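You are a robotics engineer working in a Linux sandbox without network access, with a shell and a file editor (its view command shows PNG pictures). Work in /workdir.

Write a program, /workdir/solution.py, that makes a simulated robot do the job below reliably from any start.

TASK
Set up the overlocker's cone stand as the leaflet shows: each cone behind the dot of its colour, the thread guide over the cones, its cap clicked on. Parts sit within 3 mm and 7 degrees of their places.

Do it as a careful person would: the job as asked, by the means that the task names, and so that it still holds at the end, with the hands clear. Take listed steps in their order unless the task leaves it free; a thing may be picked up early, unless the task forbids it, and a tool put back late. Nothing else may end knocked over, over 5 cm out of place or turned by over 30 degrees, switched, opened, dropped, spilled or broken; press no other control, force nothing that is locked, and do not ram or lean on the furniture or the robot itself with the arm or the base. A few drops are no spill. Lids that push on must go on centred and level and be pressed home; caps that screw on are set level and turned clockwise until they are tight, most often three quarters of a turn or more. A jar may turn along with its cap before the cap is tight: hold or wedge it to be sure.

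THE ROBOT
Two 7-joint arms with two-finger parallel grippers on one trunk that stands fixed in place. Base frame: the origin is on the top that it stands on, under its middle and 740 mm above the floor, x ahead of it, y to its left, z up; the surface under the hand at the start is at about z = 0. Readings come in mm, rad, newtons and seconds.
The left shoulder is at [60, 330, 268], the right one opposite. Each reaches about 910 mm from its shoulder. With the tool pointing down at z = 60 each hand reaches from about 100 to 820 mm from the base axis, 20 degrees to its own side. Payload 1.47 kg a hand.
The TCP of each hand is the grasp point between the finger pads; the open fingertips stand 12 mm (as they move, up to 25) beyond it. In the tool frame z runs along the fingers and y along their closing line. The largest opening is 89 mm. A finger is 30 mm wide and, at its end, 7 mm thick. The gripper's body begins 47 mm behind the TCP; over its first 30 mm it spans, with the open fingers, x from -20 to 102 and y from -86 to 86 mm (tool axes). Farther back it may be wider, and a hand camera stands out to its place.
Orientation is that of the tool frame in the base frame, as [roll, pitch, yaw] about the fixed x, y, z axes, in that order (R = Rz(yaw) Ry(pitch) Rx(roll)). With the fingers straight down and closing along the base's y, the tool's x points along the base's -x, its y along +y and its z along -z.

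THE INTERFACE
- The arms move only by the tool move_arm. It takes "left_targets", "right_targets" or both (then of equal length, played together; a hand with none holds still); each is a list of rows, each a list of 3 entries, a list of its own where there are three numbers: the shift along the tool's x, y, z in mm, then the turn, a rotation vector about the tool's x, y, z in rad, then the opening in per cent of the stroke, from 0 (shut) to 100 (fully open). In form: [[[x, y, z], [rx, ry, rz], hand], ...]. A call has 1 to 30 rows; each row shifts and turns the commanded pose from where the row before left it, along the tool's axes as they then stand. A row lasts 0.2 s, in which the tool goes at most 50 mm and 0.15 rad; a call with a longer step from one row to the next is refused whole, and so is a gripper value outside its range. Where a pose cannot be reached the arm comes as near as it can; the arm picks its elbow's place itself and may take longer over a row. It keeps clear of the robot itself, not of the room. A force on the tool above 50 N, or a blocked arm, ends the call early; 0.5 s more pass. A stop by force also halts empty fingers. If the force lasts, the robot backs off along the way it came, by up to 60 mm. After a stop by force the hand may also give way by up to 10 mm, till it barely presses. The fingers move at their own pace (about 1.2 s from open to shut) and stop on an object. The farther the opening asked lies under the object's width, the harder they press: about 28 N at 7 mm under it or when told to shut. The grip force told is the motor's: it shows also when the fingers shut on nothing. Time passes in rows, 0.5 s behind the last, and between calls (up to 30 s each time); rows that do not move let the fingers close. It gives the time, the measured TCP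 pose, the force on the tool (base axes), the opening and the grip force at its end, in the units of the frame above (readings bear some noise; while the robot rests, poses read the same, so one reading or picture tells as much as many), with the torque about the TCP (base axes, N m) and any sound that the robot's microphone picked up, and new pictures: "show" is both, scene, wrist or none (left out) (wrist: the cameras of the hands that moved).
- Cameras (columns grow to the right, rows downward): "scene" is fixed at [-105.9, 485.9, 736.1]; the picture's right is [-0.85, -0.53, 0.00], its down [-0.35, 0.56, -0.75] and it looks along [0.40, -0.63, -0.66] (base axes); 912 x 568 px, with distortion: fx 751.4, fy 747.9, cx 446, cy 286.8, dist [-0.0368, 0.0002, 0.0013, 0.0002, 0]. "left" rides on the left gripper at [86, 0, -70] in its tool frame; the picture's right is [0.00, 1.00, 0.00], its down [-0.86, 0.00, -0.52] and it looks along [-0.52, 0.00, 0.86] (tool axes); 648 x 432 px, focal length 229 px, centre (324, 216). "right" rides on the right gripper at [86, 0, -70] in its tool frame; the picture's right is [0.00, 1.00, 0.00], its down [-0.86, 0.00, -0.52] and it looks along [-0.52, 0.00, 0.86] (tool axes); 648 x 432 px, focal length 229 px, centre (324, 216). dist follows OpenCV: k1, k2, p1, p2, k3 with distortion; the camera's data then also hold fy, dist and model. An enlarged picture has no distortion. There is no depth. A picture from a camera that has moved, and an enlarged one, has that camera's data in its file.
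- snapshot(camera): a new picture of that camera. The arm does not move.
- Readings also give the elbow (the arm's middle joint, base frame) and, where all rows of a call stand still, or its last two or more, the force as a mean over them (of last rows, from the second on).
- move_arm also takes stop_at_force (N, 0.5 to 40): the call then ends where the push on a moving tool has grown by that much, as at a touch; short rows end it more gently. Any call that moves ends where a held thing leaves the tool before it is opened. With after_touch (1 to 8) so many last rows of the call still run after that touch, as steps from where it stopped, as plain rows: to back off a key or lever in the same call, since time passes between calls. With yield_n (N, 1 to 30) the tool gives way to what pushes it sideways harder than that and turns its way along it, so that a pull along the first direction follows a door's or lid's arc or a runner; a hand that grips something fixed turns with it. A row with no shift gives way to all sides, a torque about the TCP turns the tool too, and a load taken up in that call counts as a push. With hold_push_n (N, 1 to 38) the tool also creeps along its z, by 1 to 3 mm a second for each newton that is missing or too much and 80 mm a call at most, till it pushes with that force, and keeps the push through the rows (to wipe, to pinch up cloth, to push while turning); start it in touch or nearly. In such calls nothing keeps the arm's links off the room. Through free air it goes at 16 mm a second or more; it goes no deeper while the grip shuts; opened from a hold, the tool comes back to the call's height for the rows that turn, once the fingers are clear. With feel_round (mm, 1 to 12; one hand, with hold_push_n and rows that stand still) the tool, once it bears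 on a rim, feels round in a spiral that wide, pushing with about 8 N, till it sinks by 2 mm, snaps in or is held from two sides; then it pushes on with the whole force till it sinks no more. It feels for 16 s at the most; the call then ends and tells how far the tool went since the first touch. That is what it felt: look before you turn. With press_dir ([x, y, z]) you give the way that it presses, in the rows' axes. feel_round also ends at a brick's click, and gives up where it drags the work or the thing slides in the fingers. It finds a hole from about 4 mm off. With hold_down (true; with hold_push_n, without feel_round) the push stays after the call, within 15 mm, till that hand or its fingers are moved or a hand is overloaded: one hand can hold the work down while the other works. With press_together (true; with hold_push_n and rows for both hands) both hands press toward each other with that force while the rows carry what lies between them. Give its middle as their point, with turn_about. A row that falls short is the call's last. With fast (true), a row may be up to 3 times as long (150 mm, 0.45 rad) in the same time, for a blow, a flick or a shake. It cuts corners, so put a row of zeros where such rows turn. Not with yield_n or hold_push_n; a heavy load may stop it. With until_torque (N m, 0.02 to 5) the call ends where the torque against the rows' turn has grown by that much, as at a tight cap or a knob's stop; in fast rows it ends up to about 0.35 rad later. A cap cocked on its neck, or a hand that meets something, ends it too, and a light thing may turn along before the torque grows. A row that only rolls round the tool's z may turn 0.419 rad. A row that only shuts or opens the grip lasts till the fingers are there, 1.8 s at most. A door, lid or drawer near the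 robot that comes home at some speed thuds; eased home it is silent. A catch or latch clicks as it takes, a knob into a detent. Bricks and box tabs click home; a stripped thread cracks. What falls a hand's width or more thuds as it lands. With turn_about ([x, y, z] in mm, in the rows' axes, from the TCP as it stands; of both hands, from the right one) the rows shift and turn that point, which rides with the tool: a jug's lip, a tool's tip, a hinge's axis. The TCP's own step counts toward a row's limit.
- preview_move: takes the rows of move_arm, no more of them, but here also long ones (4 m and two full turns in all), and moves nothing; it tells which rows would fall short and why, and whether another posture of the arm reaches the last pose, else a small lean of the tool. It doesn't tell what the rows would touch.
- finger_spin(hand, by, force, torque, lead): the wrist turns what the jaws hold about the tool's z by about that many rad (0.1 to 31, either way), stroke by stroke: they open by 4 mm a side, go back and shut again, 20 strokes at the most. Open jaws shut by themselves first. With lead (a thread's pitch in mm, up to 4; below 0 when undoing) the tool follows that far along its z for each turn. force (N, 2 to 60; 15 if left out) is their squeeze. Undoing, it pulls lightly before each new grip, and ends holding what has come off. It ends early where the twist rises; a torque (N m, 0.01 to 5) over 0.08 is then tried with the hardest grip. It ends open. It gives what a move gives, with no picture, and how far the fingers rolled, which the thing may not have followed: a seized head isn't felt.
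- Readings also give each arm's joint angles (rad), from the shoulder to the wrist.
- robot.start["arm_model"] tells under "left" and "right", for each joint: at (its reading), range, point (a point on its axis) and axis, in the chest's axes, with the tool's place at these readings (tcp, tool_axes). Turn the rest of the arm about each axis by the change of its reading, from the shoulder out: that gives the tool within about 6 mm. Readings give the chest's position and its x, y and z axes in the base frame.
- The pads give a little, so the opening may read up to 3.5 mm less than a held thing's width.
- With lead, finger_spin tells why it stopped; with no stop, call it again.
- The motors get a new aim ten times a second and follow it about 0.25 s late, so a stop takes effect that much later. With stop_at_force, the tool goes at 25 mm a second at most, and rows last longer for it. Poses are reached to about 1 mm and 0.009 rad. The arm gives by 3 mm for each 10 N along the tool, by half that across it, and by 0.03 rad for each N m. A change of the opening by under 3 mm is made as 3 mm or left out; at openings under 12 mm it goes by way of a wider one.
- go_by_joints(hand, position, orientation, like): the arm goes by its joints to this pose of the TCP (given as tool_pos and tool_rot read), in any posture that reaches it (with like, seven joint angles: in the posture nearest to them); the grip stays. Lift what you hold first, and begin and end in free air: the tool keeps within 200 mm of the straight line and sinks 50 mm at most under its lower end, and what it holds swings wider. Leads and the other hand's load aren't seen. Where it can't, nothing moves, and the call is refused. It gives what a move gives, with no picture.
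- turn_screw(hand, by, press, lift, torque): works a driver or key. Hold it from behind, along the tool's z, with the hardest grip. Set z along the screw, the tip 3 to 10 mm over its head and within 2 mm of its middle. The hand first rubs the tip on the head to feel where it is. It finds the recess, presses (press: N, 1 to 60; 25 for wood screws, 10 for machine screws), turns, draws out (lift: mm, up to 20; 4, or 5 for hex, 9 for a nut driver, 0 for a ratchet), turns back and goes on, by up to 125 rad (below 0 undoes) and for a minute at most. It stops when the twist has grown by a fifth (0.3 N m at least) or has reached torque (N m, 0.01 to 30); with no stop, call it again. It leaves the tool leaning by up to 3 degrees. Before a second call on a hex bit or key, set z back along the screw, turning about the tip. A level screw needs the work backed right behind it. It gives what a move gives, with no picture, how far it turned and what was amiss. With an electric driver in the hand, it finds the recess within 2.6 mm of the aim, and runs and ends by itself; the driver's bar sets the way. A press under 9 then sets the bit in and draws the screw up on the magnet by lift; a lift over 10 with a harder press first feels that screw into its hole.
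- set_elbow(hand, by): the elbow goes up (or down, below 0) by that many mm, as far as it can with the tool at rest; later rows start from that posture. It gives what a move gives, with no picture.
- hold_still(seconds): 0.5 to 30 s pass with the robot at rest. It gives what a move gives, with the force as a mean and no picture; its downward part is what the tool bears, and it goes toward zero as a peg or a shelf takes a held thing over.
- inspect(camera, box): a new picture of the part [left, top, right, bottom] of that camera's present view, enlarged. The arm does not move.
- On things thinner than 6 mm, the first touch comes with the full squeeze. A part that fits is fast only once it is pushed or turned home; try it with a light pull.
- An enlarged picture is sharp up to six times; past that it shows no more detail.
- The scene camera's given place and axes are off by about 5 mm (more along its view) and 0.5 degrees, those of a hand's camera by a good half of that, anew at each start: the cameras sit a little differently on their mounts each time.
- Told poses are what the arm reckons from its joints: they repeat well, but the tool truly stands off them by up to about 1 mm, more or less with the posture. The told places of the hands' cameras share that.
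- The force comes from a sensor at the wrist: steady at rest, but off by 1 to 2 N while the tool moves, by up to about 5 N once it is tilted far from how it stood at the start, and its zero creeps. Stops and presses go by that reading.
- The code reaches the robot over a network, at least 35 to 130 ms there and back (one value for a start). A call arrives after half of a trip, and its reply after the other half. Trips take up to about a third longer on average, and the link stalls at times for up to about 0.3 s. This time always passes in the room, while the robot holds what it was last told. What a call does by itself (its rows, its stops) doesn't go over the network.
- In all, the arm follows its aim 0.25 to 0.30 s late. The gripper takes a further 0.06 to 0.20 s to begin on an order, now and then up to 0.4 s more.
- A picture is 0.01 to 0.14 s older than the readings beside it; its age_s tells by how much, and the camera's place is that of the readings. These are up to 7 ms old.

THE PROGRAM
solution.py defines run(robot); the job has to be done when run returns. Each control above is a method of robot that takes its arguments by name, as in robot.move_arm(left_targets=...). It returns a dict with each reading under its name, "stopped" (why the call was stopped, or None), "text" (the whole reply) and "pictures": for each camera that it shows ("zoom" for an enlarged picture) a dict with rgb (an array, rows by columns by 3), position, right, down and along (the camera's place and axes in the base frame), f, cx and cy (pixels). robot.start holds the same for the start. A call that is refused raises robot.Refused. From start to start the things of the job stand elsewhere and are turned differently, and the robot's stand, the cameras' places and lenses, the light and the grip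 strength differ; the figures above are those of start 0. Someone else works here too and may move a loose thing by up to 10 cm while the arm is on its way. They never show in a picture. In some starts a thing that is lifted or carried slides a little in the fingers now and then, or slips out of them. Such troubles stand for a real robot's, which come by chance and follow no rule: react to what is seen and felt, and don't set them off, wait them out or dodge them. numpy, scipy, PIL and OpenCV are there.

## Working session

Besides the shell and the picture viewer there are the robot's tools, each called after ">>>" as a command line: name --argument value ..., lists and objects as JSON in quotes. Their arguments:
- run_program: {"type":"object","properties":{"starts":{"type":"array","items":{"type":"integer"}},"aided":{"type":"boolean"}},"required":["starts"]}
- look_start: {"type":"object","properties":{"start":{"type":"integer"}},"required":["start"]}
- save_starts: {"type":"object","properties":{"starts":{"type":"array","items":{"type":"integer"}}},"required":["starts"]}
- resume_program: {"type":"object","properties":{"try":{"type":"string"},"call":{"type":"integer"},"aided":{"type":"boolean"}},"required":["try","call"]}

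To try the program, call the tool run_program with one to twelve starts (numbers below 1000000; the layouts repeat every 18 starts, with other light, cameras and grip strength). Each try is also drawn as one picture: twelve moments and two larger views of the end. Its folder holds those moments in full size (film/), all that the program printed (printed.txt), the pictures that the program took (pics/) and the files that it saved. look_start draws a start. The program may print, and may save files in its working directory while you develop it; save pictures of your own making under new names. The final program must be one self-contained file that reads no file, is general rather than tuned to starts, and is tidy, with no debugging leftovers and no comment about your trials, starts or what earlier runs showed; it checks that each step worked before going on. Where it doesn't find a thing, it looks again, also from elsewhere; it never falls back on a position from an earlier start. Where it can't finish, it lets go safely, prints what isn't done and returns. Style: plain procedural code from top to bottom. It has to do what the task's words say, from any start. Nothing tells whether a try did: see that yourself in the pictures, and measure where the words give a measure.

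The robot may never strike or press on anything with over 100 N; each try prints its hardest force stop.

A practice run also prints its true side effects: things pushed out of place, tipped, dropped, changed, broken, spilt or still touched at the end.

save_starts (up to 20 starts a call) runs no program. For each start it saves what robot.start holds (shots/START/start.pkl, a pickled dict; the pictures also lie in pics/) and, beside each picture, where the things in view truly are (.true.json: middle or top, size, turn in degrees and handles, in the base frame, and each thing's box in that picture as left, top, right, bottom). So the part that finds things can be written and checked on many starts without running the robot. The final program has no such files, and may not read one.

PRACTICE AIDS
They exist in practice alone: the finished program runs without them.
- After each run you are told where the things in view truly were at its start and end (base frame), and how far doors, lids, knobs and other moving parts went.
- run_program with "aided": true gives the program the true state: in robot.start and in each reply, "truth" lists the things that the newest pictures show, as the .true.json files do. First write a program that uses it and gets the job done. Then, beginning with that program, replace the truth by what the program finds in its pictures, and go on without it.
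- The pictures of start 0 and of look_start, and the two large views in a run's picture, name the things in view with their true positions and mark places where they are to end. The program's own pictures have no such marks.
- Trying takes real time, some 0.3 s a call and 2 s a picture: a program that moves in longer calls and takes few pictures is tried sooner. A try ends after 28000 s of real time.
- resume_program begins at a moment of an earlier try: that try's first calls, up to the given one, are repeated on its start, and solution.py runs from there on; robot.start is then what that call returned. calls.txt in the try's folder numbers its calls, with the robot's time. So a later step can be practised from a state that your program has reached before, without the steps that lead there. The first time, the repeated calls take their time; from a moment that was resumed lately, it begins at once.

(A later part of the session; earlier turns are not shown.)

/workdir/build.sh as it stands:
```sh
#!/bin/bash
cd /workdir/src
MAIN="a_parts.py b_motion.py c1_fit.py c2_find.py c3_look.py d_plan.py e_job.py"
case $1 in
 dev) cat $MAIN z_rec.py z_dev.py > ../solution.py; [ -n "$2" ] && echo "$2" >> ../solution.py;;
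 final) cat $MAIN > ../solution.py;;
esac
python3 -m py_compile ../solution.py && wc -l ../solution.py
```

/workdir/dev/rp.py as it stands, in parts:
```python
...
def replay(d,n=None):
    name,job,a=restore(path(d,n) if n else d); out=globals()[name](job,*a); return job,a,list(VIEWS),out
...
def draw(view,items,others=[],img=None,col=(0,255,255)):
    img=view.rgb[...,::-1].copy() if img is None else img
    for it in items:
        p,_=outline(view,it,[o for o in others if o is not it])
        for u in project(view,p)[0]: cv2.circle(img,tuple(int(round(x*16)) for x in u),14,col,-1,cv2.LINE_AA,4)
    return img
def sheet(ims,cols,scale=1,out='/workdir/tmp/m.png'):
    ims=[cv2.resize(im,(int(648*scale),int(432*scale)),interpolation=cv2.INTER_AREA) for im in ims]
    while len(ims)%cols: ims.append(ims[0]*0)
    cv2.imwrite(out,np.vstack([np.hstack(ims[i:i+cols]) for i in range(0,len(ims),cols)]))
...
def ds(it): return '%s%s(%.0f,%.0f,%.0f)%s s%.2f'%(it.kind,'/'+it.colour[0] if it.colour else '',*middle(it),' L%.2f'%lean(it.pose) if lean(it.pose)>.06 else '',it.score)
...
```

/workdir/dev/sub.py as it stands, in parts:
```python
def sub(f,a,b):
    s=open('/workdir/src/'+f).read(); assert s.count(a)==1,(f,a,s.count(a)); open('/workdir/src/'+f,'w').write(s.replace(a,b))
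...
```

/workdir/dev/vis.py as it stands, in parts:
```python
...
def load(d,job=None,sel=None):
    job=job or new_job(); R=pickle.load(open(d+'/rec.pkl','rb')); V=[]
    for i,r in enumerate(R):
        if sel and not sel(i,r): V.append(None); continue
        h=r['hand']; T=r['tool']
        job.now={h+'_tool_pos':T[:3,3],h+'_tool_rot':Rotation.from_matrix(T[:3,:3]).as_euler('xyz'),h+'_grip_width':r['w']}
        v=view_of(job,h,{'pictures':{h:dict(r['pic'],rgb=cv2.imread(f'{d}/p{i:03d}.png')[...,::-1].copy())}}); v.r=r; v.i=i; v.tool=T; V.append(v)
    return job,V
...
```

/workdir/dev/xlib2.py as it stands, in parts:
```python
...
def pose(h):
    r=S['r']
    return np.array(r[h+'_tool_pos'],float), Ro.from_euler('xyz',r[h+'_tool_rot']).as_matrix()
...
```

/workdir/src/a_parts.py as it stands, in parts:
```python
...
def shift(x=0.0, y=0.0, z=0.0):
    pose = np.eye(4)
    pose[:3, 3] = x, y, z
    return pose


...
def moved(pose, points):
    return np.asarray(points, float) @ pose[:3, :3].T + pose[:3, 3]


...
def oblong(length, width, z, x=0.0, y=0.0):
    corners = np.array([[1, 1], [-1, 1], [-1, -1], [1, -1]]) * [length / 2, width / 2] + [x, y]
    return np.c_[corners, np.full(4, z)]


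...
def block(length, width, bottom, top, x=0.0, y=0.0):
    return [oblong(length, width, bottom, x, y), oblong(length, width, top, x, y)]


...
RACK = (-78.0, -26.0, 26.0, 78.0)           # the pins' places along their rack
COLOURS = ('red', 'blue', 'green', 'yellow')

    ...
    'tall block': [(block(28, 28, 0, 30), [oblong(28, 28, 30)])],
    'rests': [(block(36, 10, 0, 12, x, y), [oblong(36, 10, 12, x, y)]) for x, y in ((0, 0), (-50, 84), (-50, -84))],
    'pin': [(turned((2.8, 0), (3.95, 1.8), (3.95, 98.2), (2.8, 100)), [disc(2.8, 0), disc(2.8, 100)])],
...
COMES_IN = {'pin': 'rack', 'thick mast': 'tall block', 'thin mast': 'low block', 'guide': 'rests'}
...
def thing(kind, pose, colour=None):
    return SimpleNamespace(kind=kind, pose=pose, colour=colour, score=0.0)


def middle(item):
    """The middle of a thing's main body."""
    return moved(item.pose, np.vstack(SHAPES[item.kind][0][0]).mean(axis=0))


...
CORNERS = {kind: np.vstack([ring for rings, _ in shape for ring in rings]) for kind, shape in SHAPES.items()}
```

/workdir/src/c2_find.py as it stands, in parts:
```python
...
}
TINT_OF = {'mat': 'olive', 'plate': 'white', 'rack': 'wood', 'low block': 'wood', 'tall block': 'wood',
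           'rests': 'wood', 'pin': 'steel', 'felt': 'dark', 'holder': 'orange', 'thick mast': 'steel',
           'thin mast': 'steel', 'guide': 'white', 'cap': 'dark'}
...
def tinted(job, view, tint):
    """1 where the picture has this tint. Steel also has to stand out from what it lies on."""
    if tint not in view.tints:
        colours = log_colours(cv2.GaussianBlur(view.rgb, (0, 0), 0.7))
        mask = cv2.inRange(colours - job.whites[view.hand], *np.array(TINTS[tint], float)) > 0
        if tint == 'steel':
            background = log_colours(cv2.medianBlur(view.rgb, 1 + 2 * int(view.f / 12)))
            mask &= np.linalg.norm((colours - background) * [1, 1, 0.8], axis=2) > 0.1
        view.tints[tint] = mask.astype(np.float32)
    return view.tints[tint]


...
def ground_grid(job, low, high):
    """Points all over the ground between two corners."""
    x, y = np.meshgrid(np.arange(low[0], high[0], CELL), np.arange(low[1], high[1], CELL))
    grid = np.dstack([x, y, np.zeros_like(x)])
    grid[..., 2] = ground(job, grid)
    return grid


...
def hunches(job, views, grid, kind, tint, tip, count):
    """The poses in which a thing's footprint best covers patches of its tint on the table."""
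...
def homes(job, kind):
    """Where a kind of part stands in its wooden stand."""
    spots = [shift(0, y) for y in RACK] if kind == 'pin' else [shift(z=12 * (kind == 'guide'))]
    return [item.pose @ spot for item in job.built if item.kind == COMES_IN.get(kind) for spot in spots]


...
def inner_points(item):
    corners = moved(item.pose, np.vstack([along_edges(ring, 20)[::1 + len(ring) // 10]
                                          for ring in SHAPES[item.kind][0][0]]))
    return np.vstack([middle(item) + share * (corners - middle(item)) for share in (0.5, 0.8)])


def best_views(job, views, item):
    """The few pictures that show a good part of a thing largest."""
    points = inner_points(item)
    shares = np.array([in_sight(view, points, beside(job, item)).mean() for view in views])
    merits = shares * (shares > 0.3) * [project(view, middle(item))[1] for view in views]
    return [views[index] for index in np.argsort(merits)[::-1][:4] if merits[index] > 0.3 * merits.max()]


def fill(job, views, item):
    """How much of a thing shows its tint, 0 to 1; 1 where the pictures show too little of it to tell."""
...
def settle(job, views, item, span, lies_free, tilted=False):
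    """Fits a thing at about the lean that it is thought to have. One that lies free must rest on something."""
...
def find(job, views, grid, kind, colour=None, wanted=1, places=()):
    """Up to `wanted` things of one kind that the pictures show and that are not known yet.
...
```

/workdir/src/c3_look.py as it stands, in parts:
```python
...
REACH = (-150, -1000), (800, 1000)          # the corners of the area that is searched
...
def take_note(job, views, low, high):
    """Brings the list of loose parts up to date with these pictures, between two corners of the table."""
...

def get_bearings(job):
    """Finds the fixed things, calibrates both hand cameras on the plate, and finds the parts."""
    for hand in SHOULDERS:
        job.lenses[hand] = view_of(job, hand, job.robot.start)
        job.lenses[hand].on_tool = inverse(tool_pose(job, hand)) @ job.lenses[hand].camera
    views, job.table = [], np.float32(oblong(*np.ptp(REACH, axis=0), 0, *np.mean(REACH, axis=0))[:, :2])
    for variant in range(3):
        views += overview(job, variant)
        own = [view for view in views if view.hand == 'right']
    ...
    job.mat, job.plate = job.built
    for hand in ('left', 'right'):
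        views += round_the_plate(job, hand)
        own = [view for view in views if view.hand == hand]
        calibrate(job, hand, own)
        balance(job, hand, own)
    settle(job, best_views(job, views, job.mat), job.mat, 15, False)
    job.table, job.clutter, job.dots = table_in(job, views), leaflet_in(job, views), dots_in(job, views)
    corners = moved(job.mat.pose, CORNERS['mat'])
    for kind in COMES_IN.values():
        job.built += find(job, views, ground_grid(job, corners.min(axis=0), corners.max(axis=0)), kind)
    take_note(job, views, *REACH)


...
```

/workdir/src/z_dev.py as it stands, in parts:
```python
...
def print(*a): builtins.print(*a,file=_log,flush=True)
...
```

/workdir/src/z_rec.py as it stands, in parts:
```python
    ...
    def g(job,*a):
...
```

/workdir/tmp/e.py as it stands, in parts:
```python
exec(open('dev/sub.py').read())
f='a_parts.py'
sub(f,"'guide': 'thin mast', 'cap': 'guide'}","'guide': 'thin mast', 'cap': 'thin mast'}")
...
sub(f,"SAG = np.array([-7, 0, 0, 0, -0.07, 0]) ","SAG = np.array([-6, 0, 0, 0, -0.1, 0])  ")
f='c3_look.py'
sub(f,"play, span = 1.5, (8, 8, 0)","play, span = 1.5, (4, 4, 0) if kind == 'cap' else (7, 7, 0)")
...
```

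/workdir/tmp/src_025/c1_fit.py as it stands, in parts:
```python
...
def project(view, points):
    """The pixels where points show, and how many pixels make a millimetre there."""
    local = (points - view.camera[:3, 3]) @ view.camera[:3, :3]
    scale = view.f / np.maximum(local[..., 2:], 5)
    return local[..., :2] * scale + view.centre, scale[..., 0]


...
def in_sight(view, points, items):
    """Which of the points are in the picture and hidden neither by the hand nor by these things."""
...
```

```bash
cd /workdir && cat src/z_rec.py src/z_dev.py dev/rp.py dev/first.py dev/sub.py dev/sum.sh; ls runs | tail -30
```

```text
# ---- dev recording
import pickle,time,copy
_REP=[]; _N=[0]; _T0=time.time()
def _pack(r):
    r=dict(r)
    if r.get('pictures'): r['pictures']={k:dict(p,rgb=cv2.imencode('.png',p['rgb'],[cv2.IMWRITE_PNG_COMPRESSION,1])[1]) for k,p in r['pictures'].items()}
    return r
def _state(job):
    s=SimpleNamespace(**{k:v for k,v in vars(job).items() if k not in('robot','skins','lenses','now')})
    s.now={k:v for k,v in job.now.items() if k!='pictures'}
    s.lenses={h:SimpleNamespace(f=v.f,centre=v.centre,on_tool=v.on_tool,rgb=np.zeros((432,648,0))) for h,v in job.lenses.items()}
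    return s
def _d(it): return '%s%s(%.0f,%.0f,%.0f)%s s%.2f'%(it.kind,'/'+it.colour[0] if it.colour else '',*middle(it),' L%.2f'%lean(it.pose) if lean(it.pose)>.06 else '',it.score)
def _rv(T): return (Rotation.from_matrix(T[:3,:3]).as_rotvec()*100).round(1)
def _recorded(name):
    f=globals()[name]
    def g(job,*a):
        _N[0]+=1; n=_N[0]; before=pickle.dumps((_state(job),a)); _REP.clear(); old=list(job.things); t=time.process_time()
        g0=a[0].grip if name=='measure_grip' else None; s0=job.seat; p0=a[1].pose if name in('measure_loose','sits') else None
        out=None
        try: out=f(job,*a); return out
        finally:
            pickle.dump(dict(name=name,before=before,replies=list(_REP),start=_pack(job.robot.start) if name=='get_bearings' else None),open('v%03d_%s.pkl'%(n,name),'wb'))
            if name=='measure_grip': d=inverse(g0)@a[0].grip; m='d %s r %s s%.2f'%(d[:3,3],_rv(d),_S[0])
            elif name=='measure_seat': d=inverse(s0)@seat_of(job,a[0].item.kind,a[1]); m='d %s r %s s%s'%(d[:3,3],_rv(d),['%.2f'%s for s in _S[::-1][:2]])
            elif p0 is not None: d=inverse(p0)@a[1].pose; m='%s d %s r %s %s'%(_d(a[1]),d[:3,3],_rv(d),out)
            else: m=' '.join(['-'+_d(i) for i in old if not any(i is j for j in job.things)]+['+'+_d(i) for i in job.things if not any(i is j for j in old)])
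            if name in('measure_loose','sits','measure_grip','look_around','survey'):
                T=[t for r in _REP if r for t in (r.get('truth') or [])]; w=job.wanted
                T={tuple(t['centre']):t for t in T if _NAME[w[0]] in t['name'] and (not w[1] or w[1] in t['name'])}
                it=a[1] if p0 is not None else thing(w[0],tool_pose(job,a[0].hand)@inverse(a[0].grip)) if name=='measure_grip' else None
                if it and T:
                    c=moved(it.pose,(CORNERS[it.kind].min(axis=0)+CORNERS[it.kind].max(axis=0))/2); t=min(T.values(),key=lambda t:np.linalg.norm(c-t['centre']))
                    m+=' ERR %s tilt %.0f/%s'%(c-t['centre'],np.degrees(lean(it.pose)),t['tilt'])
                    if name=='sits': m+=' TRUE %s'%(list(map(int,t['centre'])),)
                elif T: m+=' TRUE '+' '.join('%s/%s'%(tuple(map(int,k)),t['tilt']) for k,t in T.items() if not any(b.kind==w[0] and np.linalg.norm(middle(b)[:2]-k[:2])<8 for b in job.built))
            if name=='get_bearings': m+=' BUILT '+' '.join(_d(i) for i in job.built)+' %s %s'%(getattr(job,'dots',''),{h:M[:3,3] for h,M in job.mounts.items()})
            print('  v%03d %s [%.0fs] %s'%(n,name,time.process_time()-t,m)); _S.clear()
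    globals()[name]=g
_NAME={'pin':'spool pin','felt':'felt','holder':'holder','cone':'overlock cone','thick mast':'thick','thin mast':'thin','guide':'guide','cap':'cap'}
_S=[]; _fit0=fit
def fit(*a,**k):
    s=_fit0(*a,**k); _S.append(s); return s
for _n in 'get_bearings survey look_around look_again measure_loose measure_grip measure_seat sits'.split(): _recorded(_n)


# ---- dev wrapper
import builtins,traceback,time
_log=open('log.txt','w')
np.set_printoptions(precision=1,suppress=True,linewidth=200)
def print(*a): builtins.print(*a,file=_log,flush=True)
_KNOWN=('time','text','pictures','truth','arm_model','stopped','head pan, tilt')
class _Spy:
    def __init__(s,r): s.r=r; s.n=0; s.start=r.start; s.Refused=r.Refused
    def __getattr__(s,name):
        def f(**k):
            s.n+=1; h=k.get('hand') or k.get('camera') or ('left' if 'left_targets' in k else 'right')
            try: r=getattr(s.r,name)(**k)
            except s.r.Refused as e: _REP.append(None); print('#%d REFUSED'%s.n,name,str(e)[:200],np.array(k.get('position',0))); raise
            _REP.append(_pack(r))
            if name=='preview_move':
                if 'every row' not in r['text']: print('#%d preview'%s.n,r['text'][:250])
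            elif name not in('snapshot','inspect','hold_still'):
                ex={a:b for a,b in r.items() if not a.startswith(('left_','right_','chest','right joints','left joints','stopped in')) and a not in _KNOWN}
                opt={a:b for a,b in k.items() if a in('stop_at_force','hold_push_n','feel_round','yield_n')}
                print('   #%d %.0fs %s %s'%(s.n,r['time'],h[0],'J' if name=='go_by_joints' else 'm'),np.array(r[h+'_tool_pos']),'F',np.array(r[h+'_contact_force']),'w',r[h+'_grip_width'],r[h+'_gripper_force'],list(opt.values()) or '',np.array(r[h+'_joint angles']) if name=='go_by_joints' else '',(r['stopped'] or '')[:90].replace('the force on the tool changed by as much as was asked','touch'),ex or '')
            return r
        return f
_run,_take,_fit,_carry=run,take,fit_part,carry
def take(job,plan):
    print(' take',_d(plan.item),plan.hand,'cost %.0f'%plan.cost,'flip',plan.take.flipped,'put' if plan.put else 'stop %s L%.1f'%(plan.stop[:3,3],lean(plan.stop)),'toollean %.2f pitch %.2f'%(np.pi-lean(plan.take.tool),np.arctan2(-plan.grip[0,2],-plan.grip[2,2])))
    return _take(job,plan)
_DROPS=set()
def carry(job,plan,pose):
    key=(plan.item.kind,sum(k==plan.item.kind for k,_ in job.fitted))
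    if key in _DROPS and plan.put:
        _DROPS.discard(key); hand=plan.hand; goal=raised(job,plan.put.tool,hang_of(plan.grip))
        try: swing(job,hand,arc(hand,job.aim[hand],goal,plan.take.flipped,5)[_RNG.integers(0,4)],plan.take.flipped)
        except Mishap: pass
        job.held=None; job.opening[hand]=HANDLING[key[0]].wide
        line(job,hand,shift(*_RNG.normal(0,20,2))@job.aim[hand]@turn(0,*_RNG.normal(0,.12,2)),step=6); job.held=plan; print('INJECTED DROP',key,job.aim[hand][:3,3]); raise Mishap('it slipped out of the fingers')
    return _carry(job,plan,pose)
def fit_part(job,kind,slot):
    print('==',kind,slot,'real %.0f cpu %.0f'%(time.time()-_T0,time.process_time())); return _fit(job,kind,slot)
def run(robot):
    global _RNG
    _RNG=np.random.default_rng(int(robot.start['pictures']['left']['rgb'].sum()))
    if INJECT: _DROPS.update(INJECT(_RNG))
    try: _run(_Spy(robot))
    except Exception: print('CRASH',traceback.format_exc())
INJECT=None
"""replay harness: job,args,views=replay('runs/021_start48',29)"""
import pickle,glob,os,sys,time,numpy as np,cv2
from types import SimpleNamespace as NS
np.set_printoptions(precision=1,suppress=True,linewidth=200)
for _f in 'a_parts b_motion c1_fit c2_find c3_look d_plan e_job'.split(): exec(compile(open(f'/workdir/src/{_f}.py').read(),_f,'exec'),globals())
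class Ref(Exception): pass
def unpack(r):
    if r and r.get('pictures'): r=dict(r,pictures={k:dict(p,rgb=cv2.imdecode(p['rgb'],1)) for k,p in r['pictures'].items()})
    return r
class Fake:
    Refused=Ref
    def __init__(s,R,start): s.R=list(R); s.start=unpack(start)
    def __getattr__(s,name):
        def f(**k):
            r=s.R.pop(0)
            if r is None: raise Ref()
            return unpack(r)
        return f
VIEWS=[]; _vo=view_of
def view_of(*a): v=_vo(*a); VIEWS.append(v); return v
def path(d,n): return glob.glob(f'/workdir/runs/{d}/v{n:03d}_*.pkl')[0]
def restore(f):
    r=pickle.load(open(f,'rb')); job,a=pickle.loads(r['before']); job.robot=Fake(r['replies'],r['start']); VIEWS.clear()
    if not hasattr(job,'whites'): job.whites={}
    for i in job.built:
        if i.kind=='block': i.kind='low block'
    if job.built: take_stock(job)
    return r['name'],job,a
def replay(d,n=None):
    name,job,a=restore(path(d,n) if n else d); out=globals()[name](job,*a); return job,a,list(VIEWS),out
def pictures(d,n=None):
    """state before the call and its views, without running it"""
    name,job,a=restore(path(d,n) if n else d); V=[]
    for r in job.robot.R:
        if r and r.get('pictures'):
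            r=unpack(r); h=min(SHOULDERS,key=lambda h:np.linalg.norm(np.array(job.now[h+'_tool_pos'])-list(r['pictures'].values())[0]['position'])); V.append(_vo(job,h,r))
        elif r and 'left_tool_pos' in r: job.now=r
    return job,a,V
def draw(view,items,others=[],img=None,col=(0,255,255)):
    img=view.rgb[...,::-1].copy() if img is None else img
    for it in items:
        p,_=outline(view,it,[o for o in others if o is not it])
        for u in project(view,p)[0]: cv2.circle(img,tuple(int(round(x*16)) for x in u),14,col,-1,cv2.LINE_AA,4)
    return img
def sheet(ims,cols,scale=1,out='/workdir/tmp/m.png'):
    ims=[cv2.resize(im,(int(648*scale),int(432*scale)),interpolation=cv2.INTER_AREA) for im in ims]
    while len(ims)%cols: ims.append(ims[0]*0)
    cv2.imwrite(out,np.vstack([np.hstack(ims[i:i+cols]) for i in range(0,len(ims),cols)]))
def label(im,s): cv2.putText(im,s,(5,26),0,0.9,(255,0,255),2); return im
def ds(it): return '%s%s(%.0f,%.0f,%.0f)%s s%.2f'%(it.kind,'/'+it.colour[0] if it.colour else '',*middle(it),' L%.2f'%lean(it.pose) if lean(it.pose)>.06 else '',it.score)
def rv(T): return (Rotation.from_matrix(T[:3,:3]).as_rotvec()*100).round(1)
_restore0=restore
def restore(f):
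    name,job,a=_restore0(f); m='/workdir/tmp/mounts_%s.pkl'%f.split('/')[-2]
    if name!='get_bearings' and os.path.exists(m): job.mounts=pickle.load(open(m,'rb'))
    return name,job,a
"""first.py: redo fixtures + first take_note on cached bearings"""
exec(open('/workdir/dev/rp.py').read())
for f in sys.argv[1:]:
    job,V=pickle.load(open(f'/workdir/tmp/bear_{f}.pkl','rb')); job.built=job.built[:2]; job.things=[]; t=time.time()
    corners=moved(job.mat.pose,CORNERS['mat'])
    for kind in COMES_IN.values(): job.built+=find(job,V,ground_grid(job,corners.min(axis=0),corners.max(axis=0)),kind)
    take_note(job,V,*REACH)
    print(f,'%.0fs'%(time.time()-t),' '.join('%s%s %.2f'%(b.kind[:4],(inverse(job.plate.pose)@b.pose)[:2,3].round(),b.score) for b in job.built[2:]))
    from collections import Counter
    n=Counter(i.kind for i in job.things); print('   missing',{k:c-n[k] for k,c in dict(cone=4,holder=4,felt=4,pin=4,guide=1,cap=1,**{'thin mast':1,'thick mast':1}).items() if n[k]!=c},'|',' '.join(ds(i) for i in job.things if i.score<.42 or lean(i.pose)>.06))
def sub(f,a,b):
    s=open('/workdir/src/'+f).read(); assert s.count(a)==1,(f,a,s.count(a)); open('/workdir/src/'+f,'w').write(s.replace(a,b))
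def subdef(f,name,new):
    import re
    s=open('/workdir/src/'+f).read(); i=s.index('def %s('%name); m=re.search(r'\n\n\n(?=\S)',s[i:]); j=i+m.start()+1 if m else len(s)
    open('/workdir/src/'+f,'w').write(s[:i]+new.strip('\n')+'\n'+s[j:])
#!/bin/bash
# sum.sh RUN : mishaps and endings per start
for d in /workdir/runs/$1_*; do echo "=== $(basename $d) $(grep -c '^ take' $d/log.txt) takes, last: $(grep '^==' $d/log.txt | tail -1)"
grep -v '^   #' $d/log.txt | grep -v 'REFUSED\|look_again\| take\|measure_seat\|measure_grip\|measure_loose.*True\|sits.*True\|^==\|get_bearings\|preview' | cut -c1-${2:-170} | uniq -c | awk '{ if ($1==1) $1=""; print }' | head -${3:-14}; done
018_start32
019_start29
020_start3
020_start38
020_start44
020_start47
021_start43
021_start48
021_start49
021_start51
021_start52
021_start53
022_start54
022_start55
022_start56
022_start57
022_start58
022_start59
022_start60
022_start62
023_start55
024_start55
025_start63
025_start64
025_start65
025_start66
025_start68
025_start69
025_start72
025_start73
```

```bash
cd /workdir && export OMP_NUM_THREADS=1 OPENBLAS_NUM_THREADS=1 && ls tmp/bear_* && cat > dev/t_rests.py <<'EOF'
exec(open('/workdir/dev/rp.py').read())
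f=sys.argv[1]
job,V=pickle.load(open(f'/workdir/tmp/bear_{f}.pkl','rb')); job.built=job.built[:2]; job.things=[]
it=thing('rests',job.plate.pose@shift(180,0,0)); g=thing('guide',it.pose@shift(z=12))
print(job.plate.pose[:3,3],it.pose[:3,3])
V2=sorted(V,key=lambda v:-project(v,middle(it))[1]*in_sight(v,inner_points(it),[]).mean())[:6]
ims=[]
for v in V2:
    im=draw(v,[it],[g]); c=project(v,middle(g))[0]
    x0=int(np.clip(c[0]-120,0,648-240)); y0=int(np.clip(c[1]-80,0,432-160))
    ims.append(cv2.resize(v.rgb[y0:y0+160,x0:x0+240,::-1],(648,432),interpolation=cv2.INTER_CUBIC))
sheet(ims,3,0.8)
grid=ground_grid(job,it.pose[:2,3]-150,it.pose[:2,3]+150)
print([p[:3,3] for p in hunches(job,V,grid,'rests','wood',0,4)])
near=best_views(job,V,it); settle(job,near,it,12,False); print(ds(it),it.pose[:3,3],fill(job,near,it))
settle(job,best_views(job,V,g),g,12,False); print(ds(g),g.pose[:3,3])
EOF
python3 dev/t_rests.py 025_start63
```

```text
tmp/bear_025_start63.pkl
tmp/bear_025_start64.pkl
tmp/bear_025_start65.pkl
tmp/bear_025_start66.pkl
tmp/bear_025_start68.pkl
tmp/bear_025_start69.pkl
tmp/bear_025_start72.pkl
tmp/bear_025_start73.pkl
[ 257.3 -199.8    9.1] [ 437.3 -199.9    9.1]
[array([ 359.3, -343.9,    8.3]), array([ 359.3, -343.9,    8.3]), array([ 410.3, -259.9,    8.3]), array([ 410.3, -259.9,    8.3]), array([ 437.3, -199.9,    8.3]), array([ 437.3, -199.9,    8.3]), array([ 413.3, -199.9,    8.3]), array([ 413.3, -199.9,    8.3])]
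rests(436,-200,15) s0.28 [ 436.5 -199.7    9.2] 0.0
guide(387,-200,27) s0.57 [ 436.8 -199.8   21.4]
```

View /workdir/tmp/m.png

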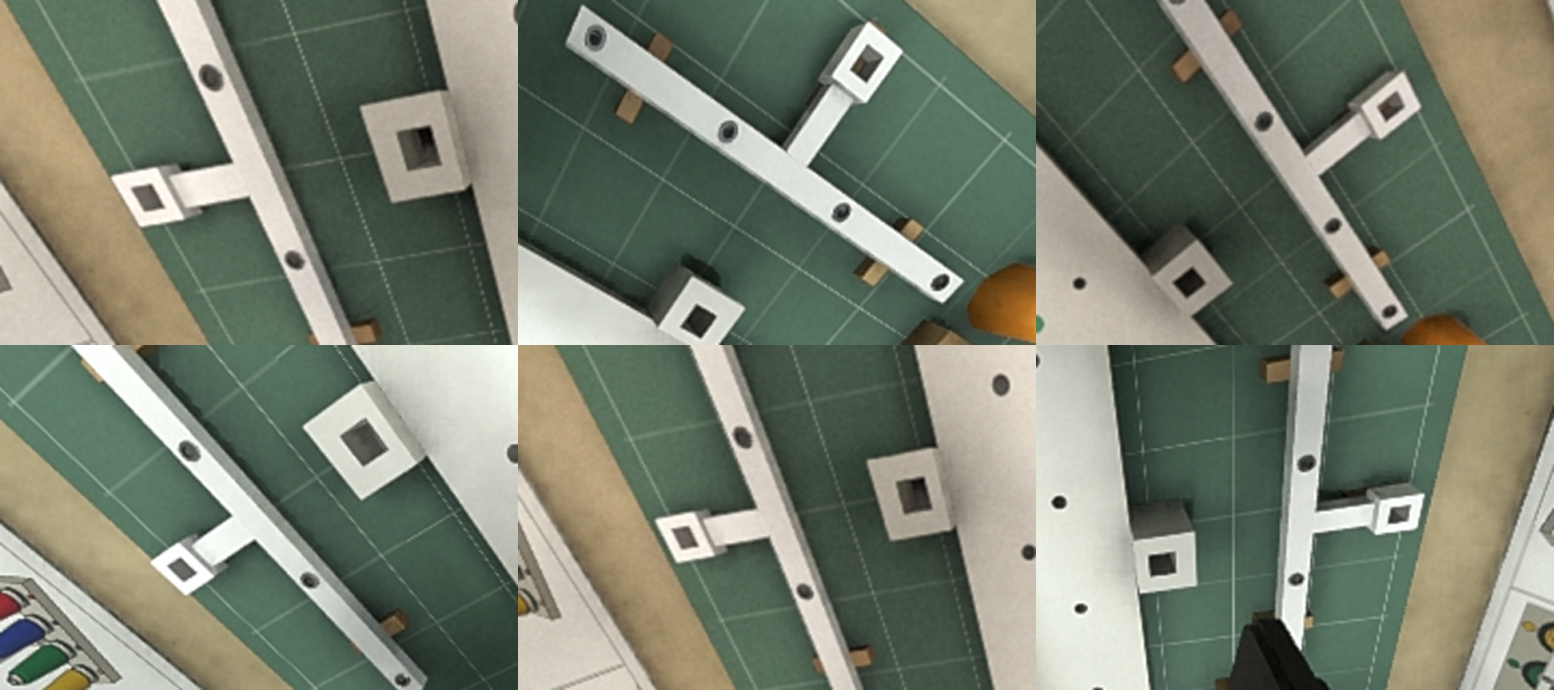

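```bash
cd /workdir && export OMP_NUM_THREADS=1 OPENBLAS_NUM_THREADS=1 && python3 - <<'EOF'
exec(open('dev/sub.py').read())
sub('c3_look.py','''    corners = moved(job.mat.pose, CORNERS['mat'])
    for kind in COMES_IN.values():
        job.built += find(job, views, ground_grid(job, corners.min(axis=0), corners.max(axis=0)), kind)
    take_note(job, views, *REACH)
''','''    find_stands(job, views)
    take_note(job, views, *REACH)
''')
sub('c3_look.py','''def get_bearings(job):''','''def find_stands(job, views):
    """Finds the wooden stands that parts come in. The guide hides its rests, so they are found by way of it."""
    corners = moved(job.mat.pose, CORNERS['mat'])
    grid = ground_grid(job, corners.min(axis=0), corners.max(axis=0))
    for kind in ('rack', 'tall block', 'low block'):
        job.built += find(job, views, grid, kind)
    places = hunches(job, views, grid + [0, 0, REST], 'guide', 'white', 0, 3)
    job.built += [thing('rests', shift(z=-REST) @ guide.pose) for guide in find(job, views, grid, 'guide', places=places)]


def get_bearings(job):''')
sub('a_parts.py',"COLOURS = ('red'","REST = 12.0                                 # the height of the rests that the guide comes on\nCOLOURS = ('red'")
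sub('a_parts.py',"""(block(36, 10, 0, 12, x, y), [oblong(36, 10, 12, x, y)])""","""(block(36, 10, 0, REST, x, y), [])""")
sub('c2_find.py',"shift(z=12 * (kind == 'guide'))","shift(z=REST * (kind == 'guide'))")
sub('c2_find.py',"'tall block': 'wood',\n           'rests': 'wood', 'pin'","'tall block': 'wood',\n           'pin'")
s=open('dev/first.py').read()
s=s.replace("""    corners=moved(job.mat.pose,CORNERS['mat'])
    for kind in COMES_IN.values(): job.built+=find(job,V,ground_grid(job,corners.min(axis=0),corners.max(axis=0)),kind)
""","    find_stands(job,V)\n")
open('dev/first.py','w').write(s)
EOF
(python3 dev/first.py 025_start63 025_start64 025_start65 025_start66 > tmp/f1.txt 2>&1 &  python3 dev/first.py 025_start68 025_start69 025_start72 025_start73 > tmp/f2.txt 2>&1; wait; cat tmp/f1.txt tmp/f2.txt)
```

```text
025_start63 35s rack[-24. 294.] 0.55 tall[151. 164.] 0.56 low [ 100. -155.] 0.53 rest[181.   0.] 0.00
   missing {} | felt(320,-633,13) L0.33 s0.51
025_start64 52s rack[-27. 295.] 0.47 tall[148. 164.] 0.55 low [  99. -154.] 0.54 rest[179.  -0.] 0.00
   missing {} | holder(485,-593,29) L0.30 s0.50 felt(336,-637,12) L0.27 s0.41 thin mast(355,-353,52) s0.39 pin(233,172,59) s0.40 cap(424,-591,19) s0.41
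025_start65 45s rack[-24. 293.] 0.41 tall[151. 164.] 0.52 low [  99. -155.] 0.61 rest[180.  -2.] 0.00
   missing {} | cone/y(433,343,63) s0.38 cap(405,-342,15) L0.27 s0.50
025_start66 41s rack[-25. 294.] 0.55 tall[149. 164.] 0.51 low [ 100. -155.] 0.59 rest[180.  -1.] 0.00
   missing {'felt': 1} | 
025_start68 43s rack[-26. 294.] 0.53 tall[149. 164.] 0.57 low [ 100. -155.] 0.61 rest[179.   0.] 0.00
   missing {} | felt(179,-326,13) L0.23 s0.57
025_start69 42s rack[-25. 294.] 0.50 tall[149. 165.] 0.53 low [ 100. -155.] 0.67 rest[179.   0.] 0.00
   missing {} | pin(233,65,58) s0.38
025_start72 44s rack[-25. 295.] 0.52 tall[148. 165.] 0.55 low [  99. -155.] 0.52 rest[179.   0.] 0.00
   missing {'felt': 2} | thin mast(307,-356,52) s0.39
025_start73 58s rack[-26. 295.] 0.52 tall[148. 164.] 0.54 low [  99. -156.] 0.51 rest[179.  -0.] 0.00
   missing {'felt': 1} | felt(172,-638,12) L0.30 s0.51 thin mast(307,-354,51) s0.37 cap(386,-657,12) L1.57 s0.41
```

```bash
cd /workdir && ./build.sh dev && rm -rf tmp/src_026 && cp -r src tmp/src_026
```

```text
1692 ../solution.py
```

>>> run_program --starts '[74,75,76,77,78,79,80,81,82,83,84,85]' --aided true

```text
start 74: the program did not end by itself; ended at 77 s after 53 calls; force stops 0; side effects: none; picture: runs/026_start74/film.png
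truly, at the start (base frame, mm): spool pin middle [232.0, 323.0, 59.0], turned -90.0 degrees; felt cushion middle [201.0, -264.0, 14.0], turned -123.0 degrees; cone holder middle [332.0, -265.0, 28.0], turned -90.0 degrees; yellow overlock cone middle [422.0, 195.0, 65.0], turned -90.0 degrees; spool pin middle [232.0, 271.0, 59.0], turned -90.0 degrees; felt cushion middle [72.0, -427.0, 5.0], turned -59.0 degrees; cone holder middle [347.0, -450.0, 28.0], turned 148.0 degrees; green overlock cone middle [307.0, 289.0, 65.0], turned -173.0 degrees; spool pin middle [232.0, 219.0, 59.0], turned -90.0 degrees; felt cushion middle [260.0, -462.0, 14.0], turned 77.0 degrees; cone holder middle [401.0, -283.0, 28.0], turned -123.0 degrees; blue overlock cone middle [422.0, 295.0, 65.0], turned -90.0 degrees; spool pin middle [232.0, 167.0, 59.0], turned -90.0 degrees; felt cushion middle [332.0, -353.0, 14.0], turned -90.0 degrees; cone holder middle [468.0, -299.0, 28.0], turned 89.0 degrees; red overlock cone middle [322.0, 195.0, 65.0], turned -90.0 degrees
truly, at the end (base frame, mm): spool pin middle [232.0, 323.0, 59.0], turned -90.0 degrees; felt cushion middle [201.0, -264.0, 14.0], turned -123.0 degrees; cone holder middle [332.0, -265.0, 28.0], turned -90.0 degrees; yellow overlock cone middle [422.0, 195.0, 65.0], turned -90.0 degrees; spool pin middle [232.0, 271.0, 59.0], turned -90.0 degrees; felt cushion middle [72.0, -427.0, 5.0], turned -59.0 degrees; cone holder middle [347.0, -450.0, 28.0], turned 148.0 degrees; green overlock cone middle [307.0, 289.0, 65.0], turned -173.0 degrees; spool pin middle [232.0, 219.0, 59.0], turned -90.0 degrees; felt cushion middle [260.0, -462.0, 14.0], turned 77.0 degrees; cone holder middle [401.0, -283.0, 28.0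], turned -123.0 degrees; blue overlock cone middle [422.0, 295.0, 65.0], turned -90.0 degrees; spool pin middle [232.0, 167.0, 59.0], turned -90.0 degrees; felt cushion middle [332.0, -353.0, 14.0], turned -90.0 degrees; cone holder middle [468.0, -299.0, 28.0], turned 89.0 degrees; red overlock cone middle [322.0, 195.0, 65.0], turned -90.0 degrees

start 75: the simulator could not run this start; take another

start 76: the simulator could not run this start; take another

start 77: the simulator could not run this start; take another

start 78: the simulator could not run this start; take another

start 79: the simulator could not run this start; take another

start 80: the simulator could not run this start; take another

start 81: the program ran to its end; ended at 125 s after 61 calls; force stops 0; side effects: none; picture: runs/026_start81/film.png
truly, at the start (base frame, mm): spool pin middle [232.0, 173.0, 59.0], turned -90.0 degrees; felt cushion middle [196.0, -405.0, 14.0], turned 7.0 degrees; cone holder middle [332.0, -415.0, 28.0], turned -90.0 degrees; yellow overlock cone middle [422.0, 45.0, 65.0], turned -90.0 degrees; spool pin middle [232.0, 121.0, 59.0], turned -90.0 degrees; cone holder middle [406.0, -510.0, 28.0], turned -102.0 degrees; green overlock cone middle [322.0, 145.0, 65.0], turned -90.0 degrees; spool pin middle [232.0, 69.0, 59.0], turned -90.0 degrees; felt cushion middle [86.0, -599.0, 5.0], turned 44.0 degrees; cone holder middle [403.0, -375.0, 28.0], turned -5.0 degrees; blue overlock cone middle [422.0, 145.0, 65.0], turned -90.0 degrees; spool pin middle [232.0, 17.0, 59.0], turned -90.0 degrees; felt cushion middle [319.0, -634.0, 13.0], turned 118.0 degrees; cone holder middle [467.0, -592.0, 28.0], turned 10.0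 degrees; red overlock cone middle [322.0, 45.0, 65.0], turned -90.0 degrees; thick mast middle [407.0, -35.0, 92.0], turned -90.0 degrees
truly, at the end (base frame, mm): spool pin middle [232.0, 173.0, 59.0], turned -90.0 degrees; felt cushion middle [196.0, -405.0, 14.0], turned 7.0 degrees; cone holder middle [332.0, -415.0, 28.0], turned -90.0 degrees; yellow overlock cone middle [422.0, 45.0, 65.0], turned -90.0 degrees; spool pin middle [232.0, 121.0, 59.0], turned -90.0 degrees; felt cushion middle [124.0, -505.0, 5.0], turned 25.0 degrees; cone holder middle [406.0, -510.0, 28.0], turned -102.0 degrees; green overlock cone middle [322.0, 145.0, 65.0], turned -90.0 degrees; spool pin middle [232.0, 69.0, 59.0], turned -90.0 degrees; felt cushion middle [86.0, -599.0, 5.0], turned 44.0 degrees; cone holder middle [403.0, -375.0, 28.0], turned -5.0 degrees; blue overlock cone middle [422.0, 145.0, 65.0], turned -90.0 degrees; spool pin middle [232.0, 17.0, 59.0], turned -90.0 degrees; felt cushion middle [319.0, -634.0, 13.0], turned 118.0 degrees; cone holder middle [467.0, -592.0, 28.0], turned 10.0 degrees; red overlock cone middle [322.0, 45.0, 65.0], turned -90.0 degrees

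start 82: the program ran to its end; ended at 129 s after 61 calls; force stops 0; side effects: none; picture: runs/026_start82/film.png
truly, at the start (base frame, mm): spool pin middle [232.0, 173.0, 59.0], turned -90.0 degrees; felt cushion middle [205.0, -431.0, 14.0], turned 176.0 degrees; cone holder middle [332.0, -415.0, 28.0], turned -90.0 degrees; yellow overlock cone middle [422.0, 45.0, 65.0], turned -90.0 degrees; spool pin middle [232.0, 121.0, 59.0], turned -90.0 degrees; felt cushion middle [136.0, -597.0, 5.0], turned -119.0 degrees; cone holder middle [486.0, -595.0, 25.0], turned -20.0 degrees; green overlock cone middle [331.0, 144.0, 65.0], turned 0.0 degrees; spool pin middle [232.0, 69.0, 59.0], turned -90.0 degrees; felt cushion middle [89.0, -500.0, 5.0], turned 90.0 degrees; cone holder middle [410.0, -436.0, 28.0], turned -64.0 degrees; blue overlock cone middle [407.0, 121.0, 65.0], turned 178.0 degrees; spool pin middle [232.0, 17.0, 59.0], turned -90.0 degrees; felt cushion middle [336.0, -640.0, 12.0], turned -145.0 degrees; cone holder middle [326.0, -490.0, 28.0], turned 168.0 degrees; red overlock cone middle [322.0, 45.0, 65.0], turned -90.0 degrees
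truly, at the end (base frame, mm): spool pin middle [232.0, 173.0, 59.0], turned -90.0 degrees; felt cushion middle [205.0, -431.0, 14.0], turned 176.0 degrees; cone holder middle [332.0, -415.0, 28.0], turned -90.0 degrees; yellow overlock cone middle [422.0, 45.0, 65.0], turned -90.0 degrees; spool pin middle [232.0, 121.0, 59.0], turned -90.0 degrees; felt cushion middle [136.0, -597.0, 5.0], turned -119.0 degrees; cone holder middle [486.0, -595.0, 25.0], turned -20.0 degrees; green overlock cone middle [331.0, 144.0, 65.0], turned 0.0 degrees; spool pin middle [232.0, 69.0, 59.0], turned -90.0 degrees; felt cushion middle [89.0, -500.0, 5.0], turned 90.0 degrees; cone holder middle [410.0, -436.0, 28.0], turned -64.0 degrees; blue overlock cone middle [407.0, 121.0, 65.0], turned 178.0 degrees; spool pin middle [232.0, 17.0, 59.0], turned -90.0 degrees; felt cushion middle [336.0, -640.0, 12.0], turned -145.0 degrees; cone holder middle [326.0, -490.0, 28.0], turned 168.0 degrees; red overlock cone middle [322.0, 45.0, 65.0], turned -90.0 degrees

start 83: the simulator could not run this start; take another

start 84: the simulator could not run this start; take another

start 85: the simulator could not run this start; take another
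```

```bash
cd /workdir; ls runs/026*; for s in 74 81 82; do echo "== $s"; grep -v '^   #' runs/026_start$s/log.txt | cut -c1-400 | tail -20; cat runs/026_start$s/printed.txt | tail; done; free -m; df -h /workdir /tmp; du -sh runs tmp
```

```text
runs/026_start74:
calls.txt
film
film.png
log.txt
pics
printed.txt
solution.py

runs/026_start75:
log.txt
pics
printed.txt
solution.py

runs/026_start76:
log.txt
pics
printed.txt
solution.py

runs/026_start77:
log.txt
pics
printed.txt
solution.py

runs/026_start78:
log.txt
pics
printed.txt
solution.py

runs/026_start79:
log.txt
pics
printed.txt
solution.py

runs/026_start80:
log.txt
pics
printed.txt
solution.py

runs/026_start81:
calls.txt
film
film.png
log.txt
pics
printed.txt
solution.py
v001_get_bearings.pkl
v002_look_again.pkl
v003_measure_loose.pkl

runs/026_start82:
calls.txt
film
film.png
log.txt
pics
printed.txt
solution.py
v001_get_bearings.pkl
v002_look_again.pkl
v003_measure_loose.pkl

runs/026_start83:
log.txt
pics
printed.txt
solution.py

runs/026_start84:
log.txt
pics
printed.txt
solution.py

runs/026_start85:
log.txt
pics
printed.txt
solution.py
== 74
== 81
                    ~~~~~~~~^^^^^^^^^^^^^^^^
  File "solution.py", line 1685, in fit_part
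    print('==',kind,slot,'real %.0f cpu %.0f'%(time.time()-_T0,time.process_time())); return _fit(job,kind,slot)
                                                                                             ~~~~^^^^^^^^^^^^^^^
  File "solution.py", line 1544, in fit_part
    if not advance(job, slot):
           ~~~~~~~^^^^^^^^^^^
  File "solution.py", line 1526, in advance
    take(job, plan)
    ~~~~^^^^^^^^^^^
  File "solution.py", line 1673, in take
    return _take(job,plan)
  File "solution.py", line 1331, in take
    if not measure_loose(job, hand, item):
           ~~~~~~~~~~~~~^^^^^^^^^^^^^^^^^
  File "solution.py", line 1639, in g
    print('  v%03d %s [%.0fs] %s'%(n,name,time.process_time()-t,m)); _S.clear()
                                          ~~~~~~~~~~~~~~~~~~~^~
TypeError: unsupported operand type(s) for -: 'float' and 'dict'

== 82
                    ~~~~~~~~^^^^^^^^^^^^^^^^
  File "solution.py", line 1685, in fit_part
    print('==',kind,slot,'real %.0f cpu %.0f'%(time.time()-_T0,time.process_time())); return _fit(job,kind,slot)
                                                                                             ~~~~^^^^^^^^^^^^^^^
  File "solution.py", line 1544, in fit_part
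    if not advance(job, slot):
           ~~~~~~~^^^^^^^^^^^
  File "solution.py", line 1526, in advance
    take(job, plan)
    ~~~~^^^^^^^^^^^
  File "solution.py", line 1673, in take
    return _take(job,plan)
  File "solution.py", line 1331, in take
    if not measure_loose(job, hand, item):
           ~~~~~~~~~~~~~^^^^^^^^^^^^^^^^^
  File "solution.py", line 1639, in g
    print('  v%03d %s [%.0fs] %s'%(n,name,time.process_time()-t,m)); _S.clear()
                                          ~~~~~~~~~~~~~~~~~~~^~
TypeError: unsupported operand type(s) for -: 'float' and 'dict'

               total        used        free      shared  buff/cache   available
Mem:            3984         352        3610          13         243        3632
Swap:              0           0           0
Filesystem      Size  Used Avail Use% Mounted on
/dev/vda        252G  6.1G   76G   8% /
/dev/vda        252G  6.1G   76G   8% /
4.3G	runs
336M	tmp
```

```bash
cd /workdir && export OMP_NUM_THREADS=1 OPENBLAS_NUM_THREADS=1; dmesg 2>/dev/null | grep -i 'oom\|killed' | tail -5; for s in 74 75 76 83; do cat runs/026_start$s/printed.txt | tail -3; tail -2 runs/026_start$s/log.txt | cut -c1-150; done
python3 - <<'EOF'
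exec(open('dev/sub.py').read())
sub('z_rec.py',"old=list(job.things); t=time.process_time()","old=list(job.things); t0=time.process_time()")
sub('z_rec.py',"time.process_time()-t,m))","time.process_time()-t0,m))")
EOF
cat > dev/t_mem.py <<'EOF'
import resource
def mem(s): print(s,resource.getrusage(resource.RUSAGE_SELF).ru_maxrss//1024,'MB')
mem('py')
exec(open('/workdir/dev/rp.py').read())
mem('import')
t=time.time()
job,a,V,out=replay('026_start81',1)
mem('bear %.0fs'%(time.time()-t))
print(len(V),sum(e.nbytes for v in V for e in v.edges.values())>>20,sum(e.nbytes for v in V for e in v.tints.values())>>20,[sorted(v.edges) for v in V])
EOF
python3 dev/t_mem.py
```

```text
   #51 76s r J [258.2  27.6 249.2] F [-0.1  0.4  0. ] w 88.8 0.0  [ 1.  -0.2  0.   2.2  0.   1.2 -1.6]  
   #53 77s r m [257.9  27.7 309.2] F [ 0.   0.4 -0.2] w 88.8 0.0    
   #52 78s r J [ 257.4 -122.1  249.2] F [-0.2 -0.2  0. ] w 88.9 0.2  [ 0.8 -0.7  0.   2.6  0.   1.2 -1.6]  
   #54 79s r m [ 256.9 -122.7  309.4] F [-0.2 -0.4 -0.2] w 88.9 0.1    
   #52 81s r J [ 256.5 -123.6  249. ] F [ 0.1  0.4 -0.2] w 88.9 0.0  [ 0.8 -0.7  0.   2.6  0.   1.2 -1.7]  
   #54 83s r m [ 256.5 -123.4  308.7] F [-0.1 -0.1 -0.3] w 88.9 0.0    
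   #51 78s r J [258.1  24.2 248.6] F [-0.1  0.4  0.4] w 88.9 0.2  [ 1.1 -0.2 -0.   2.2 -0.   1.1 -1.6]  
   #53 79s r m [257.9  23.9 308.1] F [ 0.1 -0.1  0. ] w 88.9 0.0    
py 10 MB
import 93 MB
bear 53s 468 MB
21 40 202 [[], [], [1], [1], [1], [1], [1], [1], [1], [1], [1], [1], [1], [1], [1], [1], [1], [1], [1], [1], [1]]
```

```bash
cd /workdir && export OMP_NUM_THREADS=1 OPENBLAS_NUM_THREADS=1
python3 - <<'EOF'
exec(open('dev/sub.py').read())
sub('c2_find.py','''        view.tints[tint] = mask.astype(np.float32)
    return view.tints[tint]
''','''        view.tints[tint] = np.packbits(mask)
    return np.unpackbits(view.tints[tint], count=view.clear.size).reshape(view.clear.shape).astype(np.float32)
''')
EOF
python3 dev/t_mem.py; rm -rf runs/026_*
```

```text
py 10 MB
import 93 MB
bear 58s 299 MB
21 40 6 [[], [], [1], [1], [1], [1], [1], [1], [1], [1], [1], [1], [1], [1], [1], [1], [1], [1], [1], [1], [1]]
```

```bash
cd /workdir && ./build.sh dev && rm -rf tmp/src_026 && cp -r src tmp/src_026; (while true; do free -m | awk '/Mem/{print $3}'; sleep 10; done > tmp/mem.txt 2>&1 &) 
```

```text
1692 ../solution.py
```

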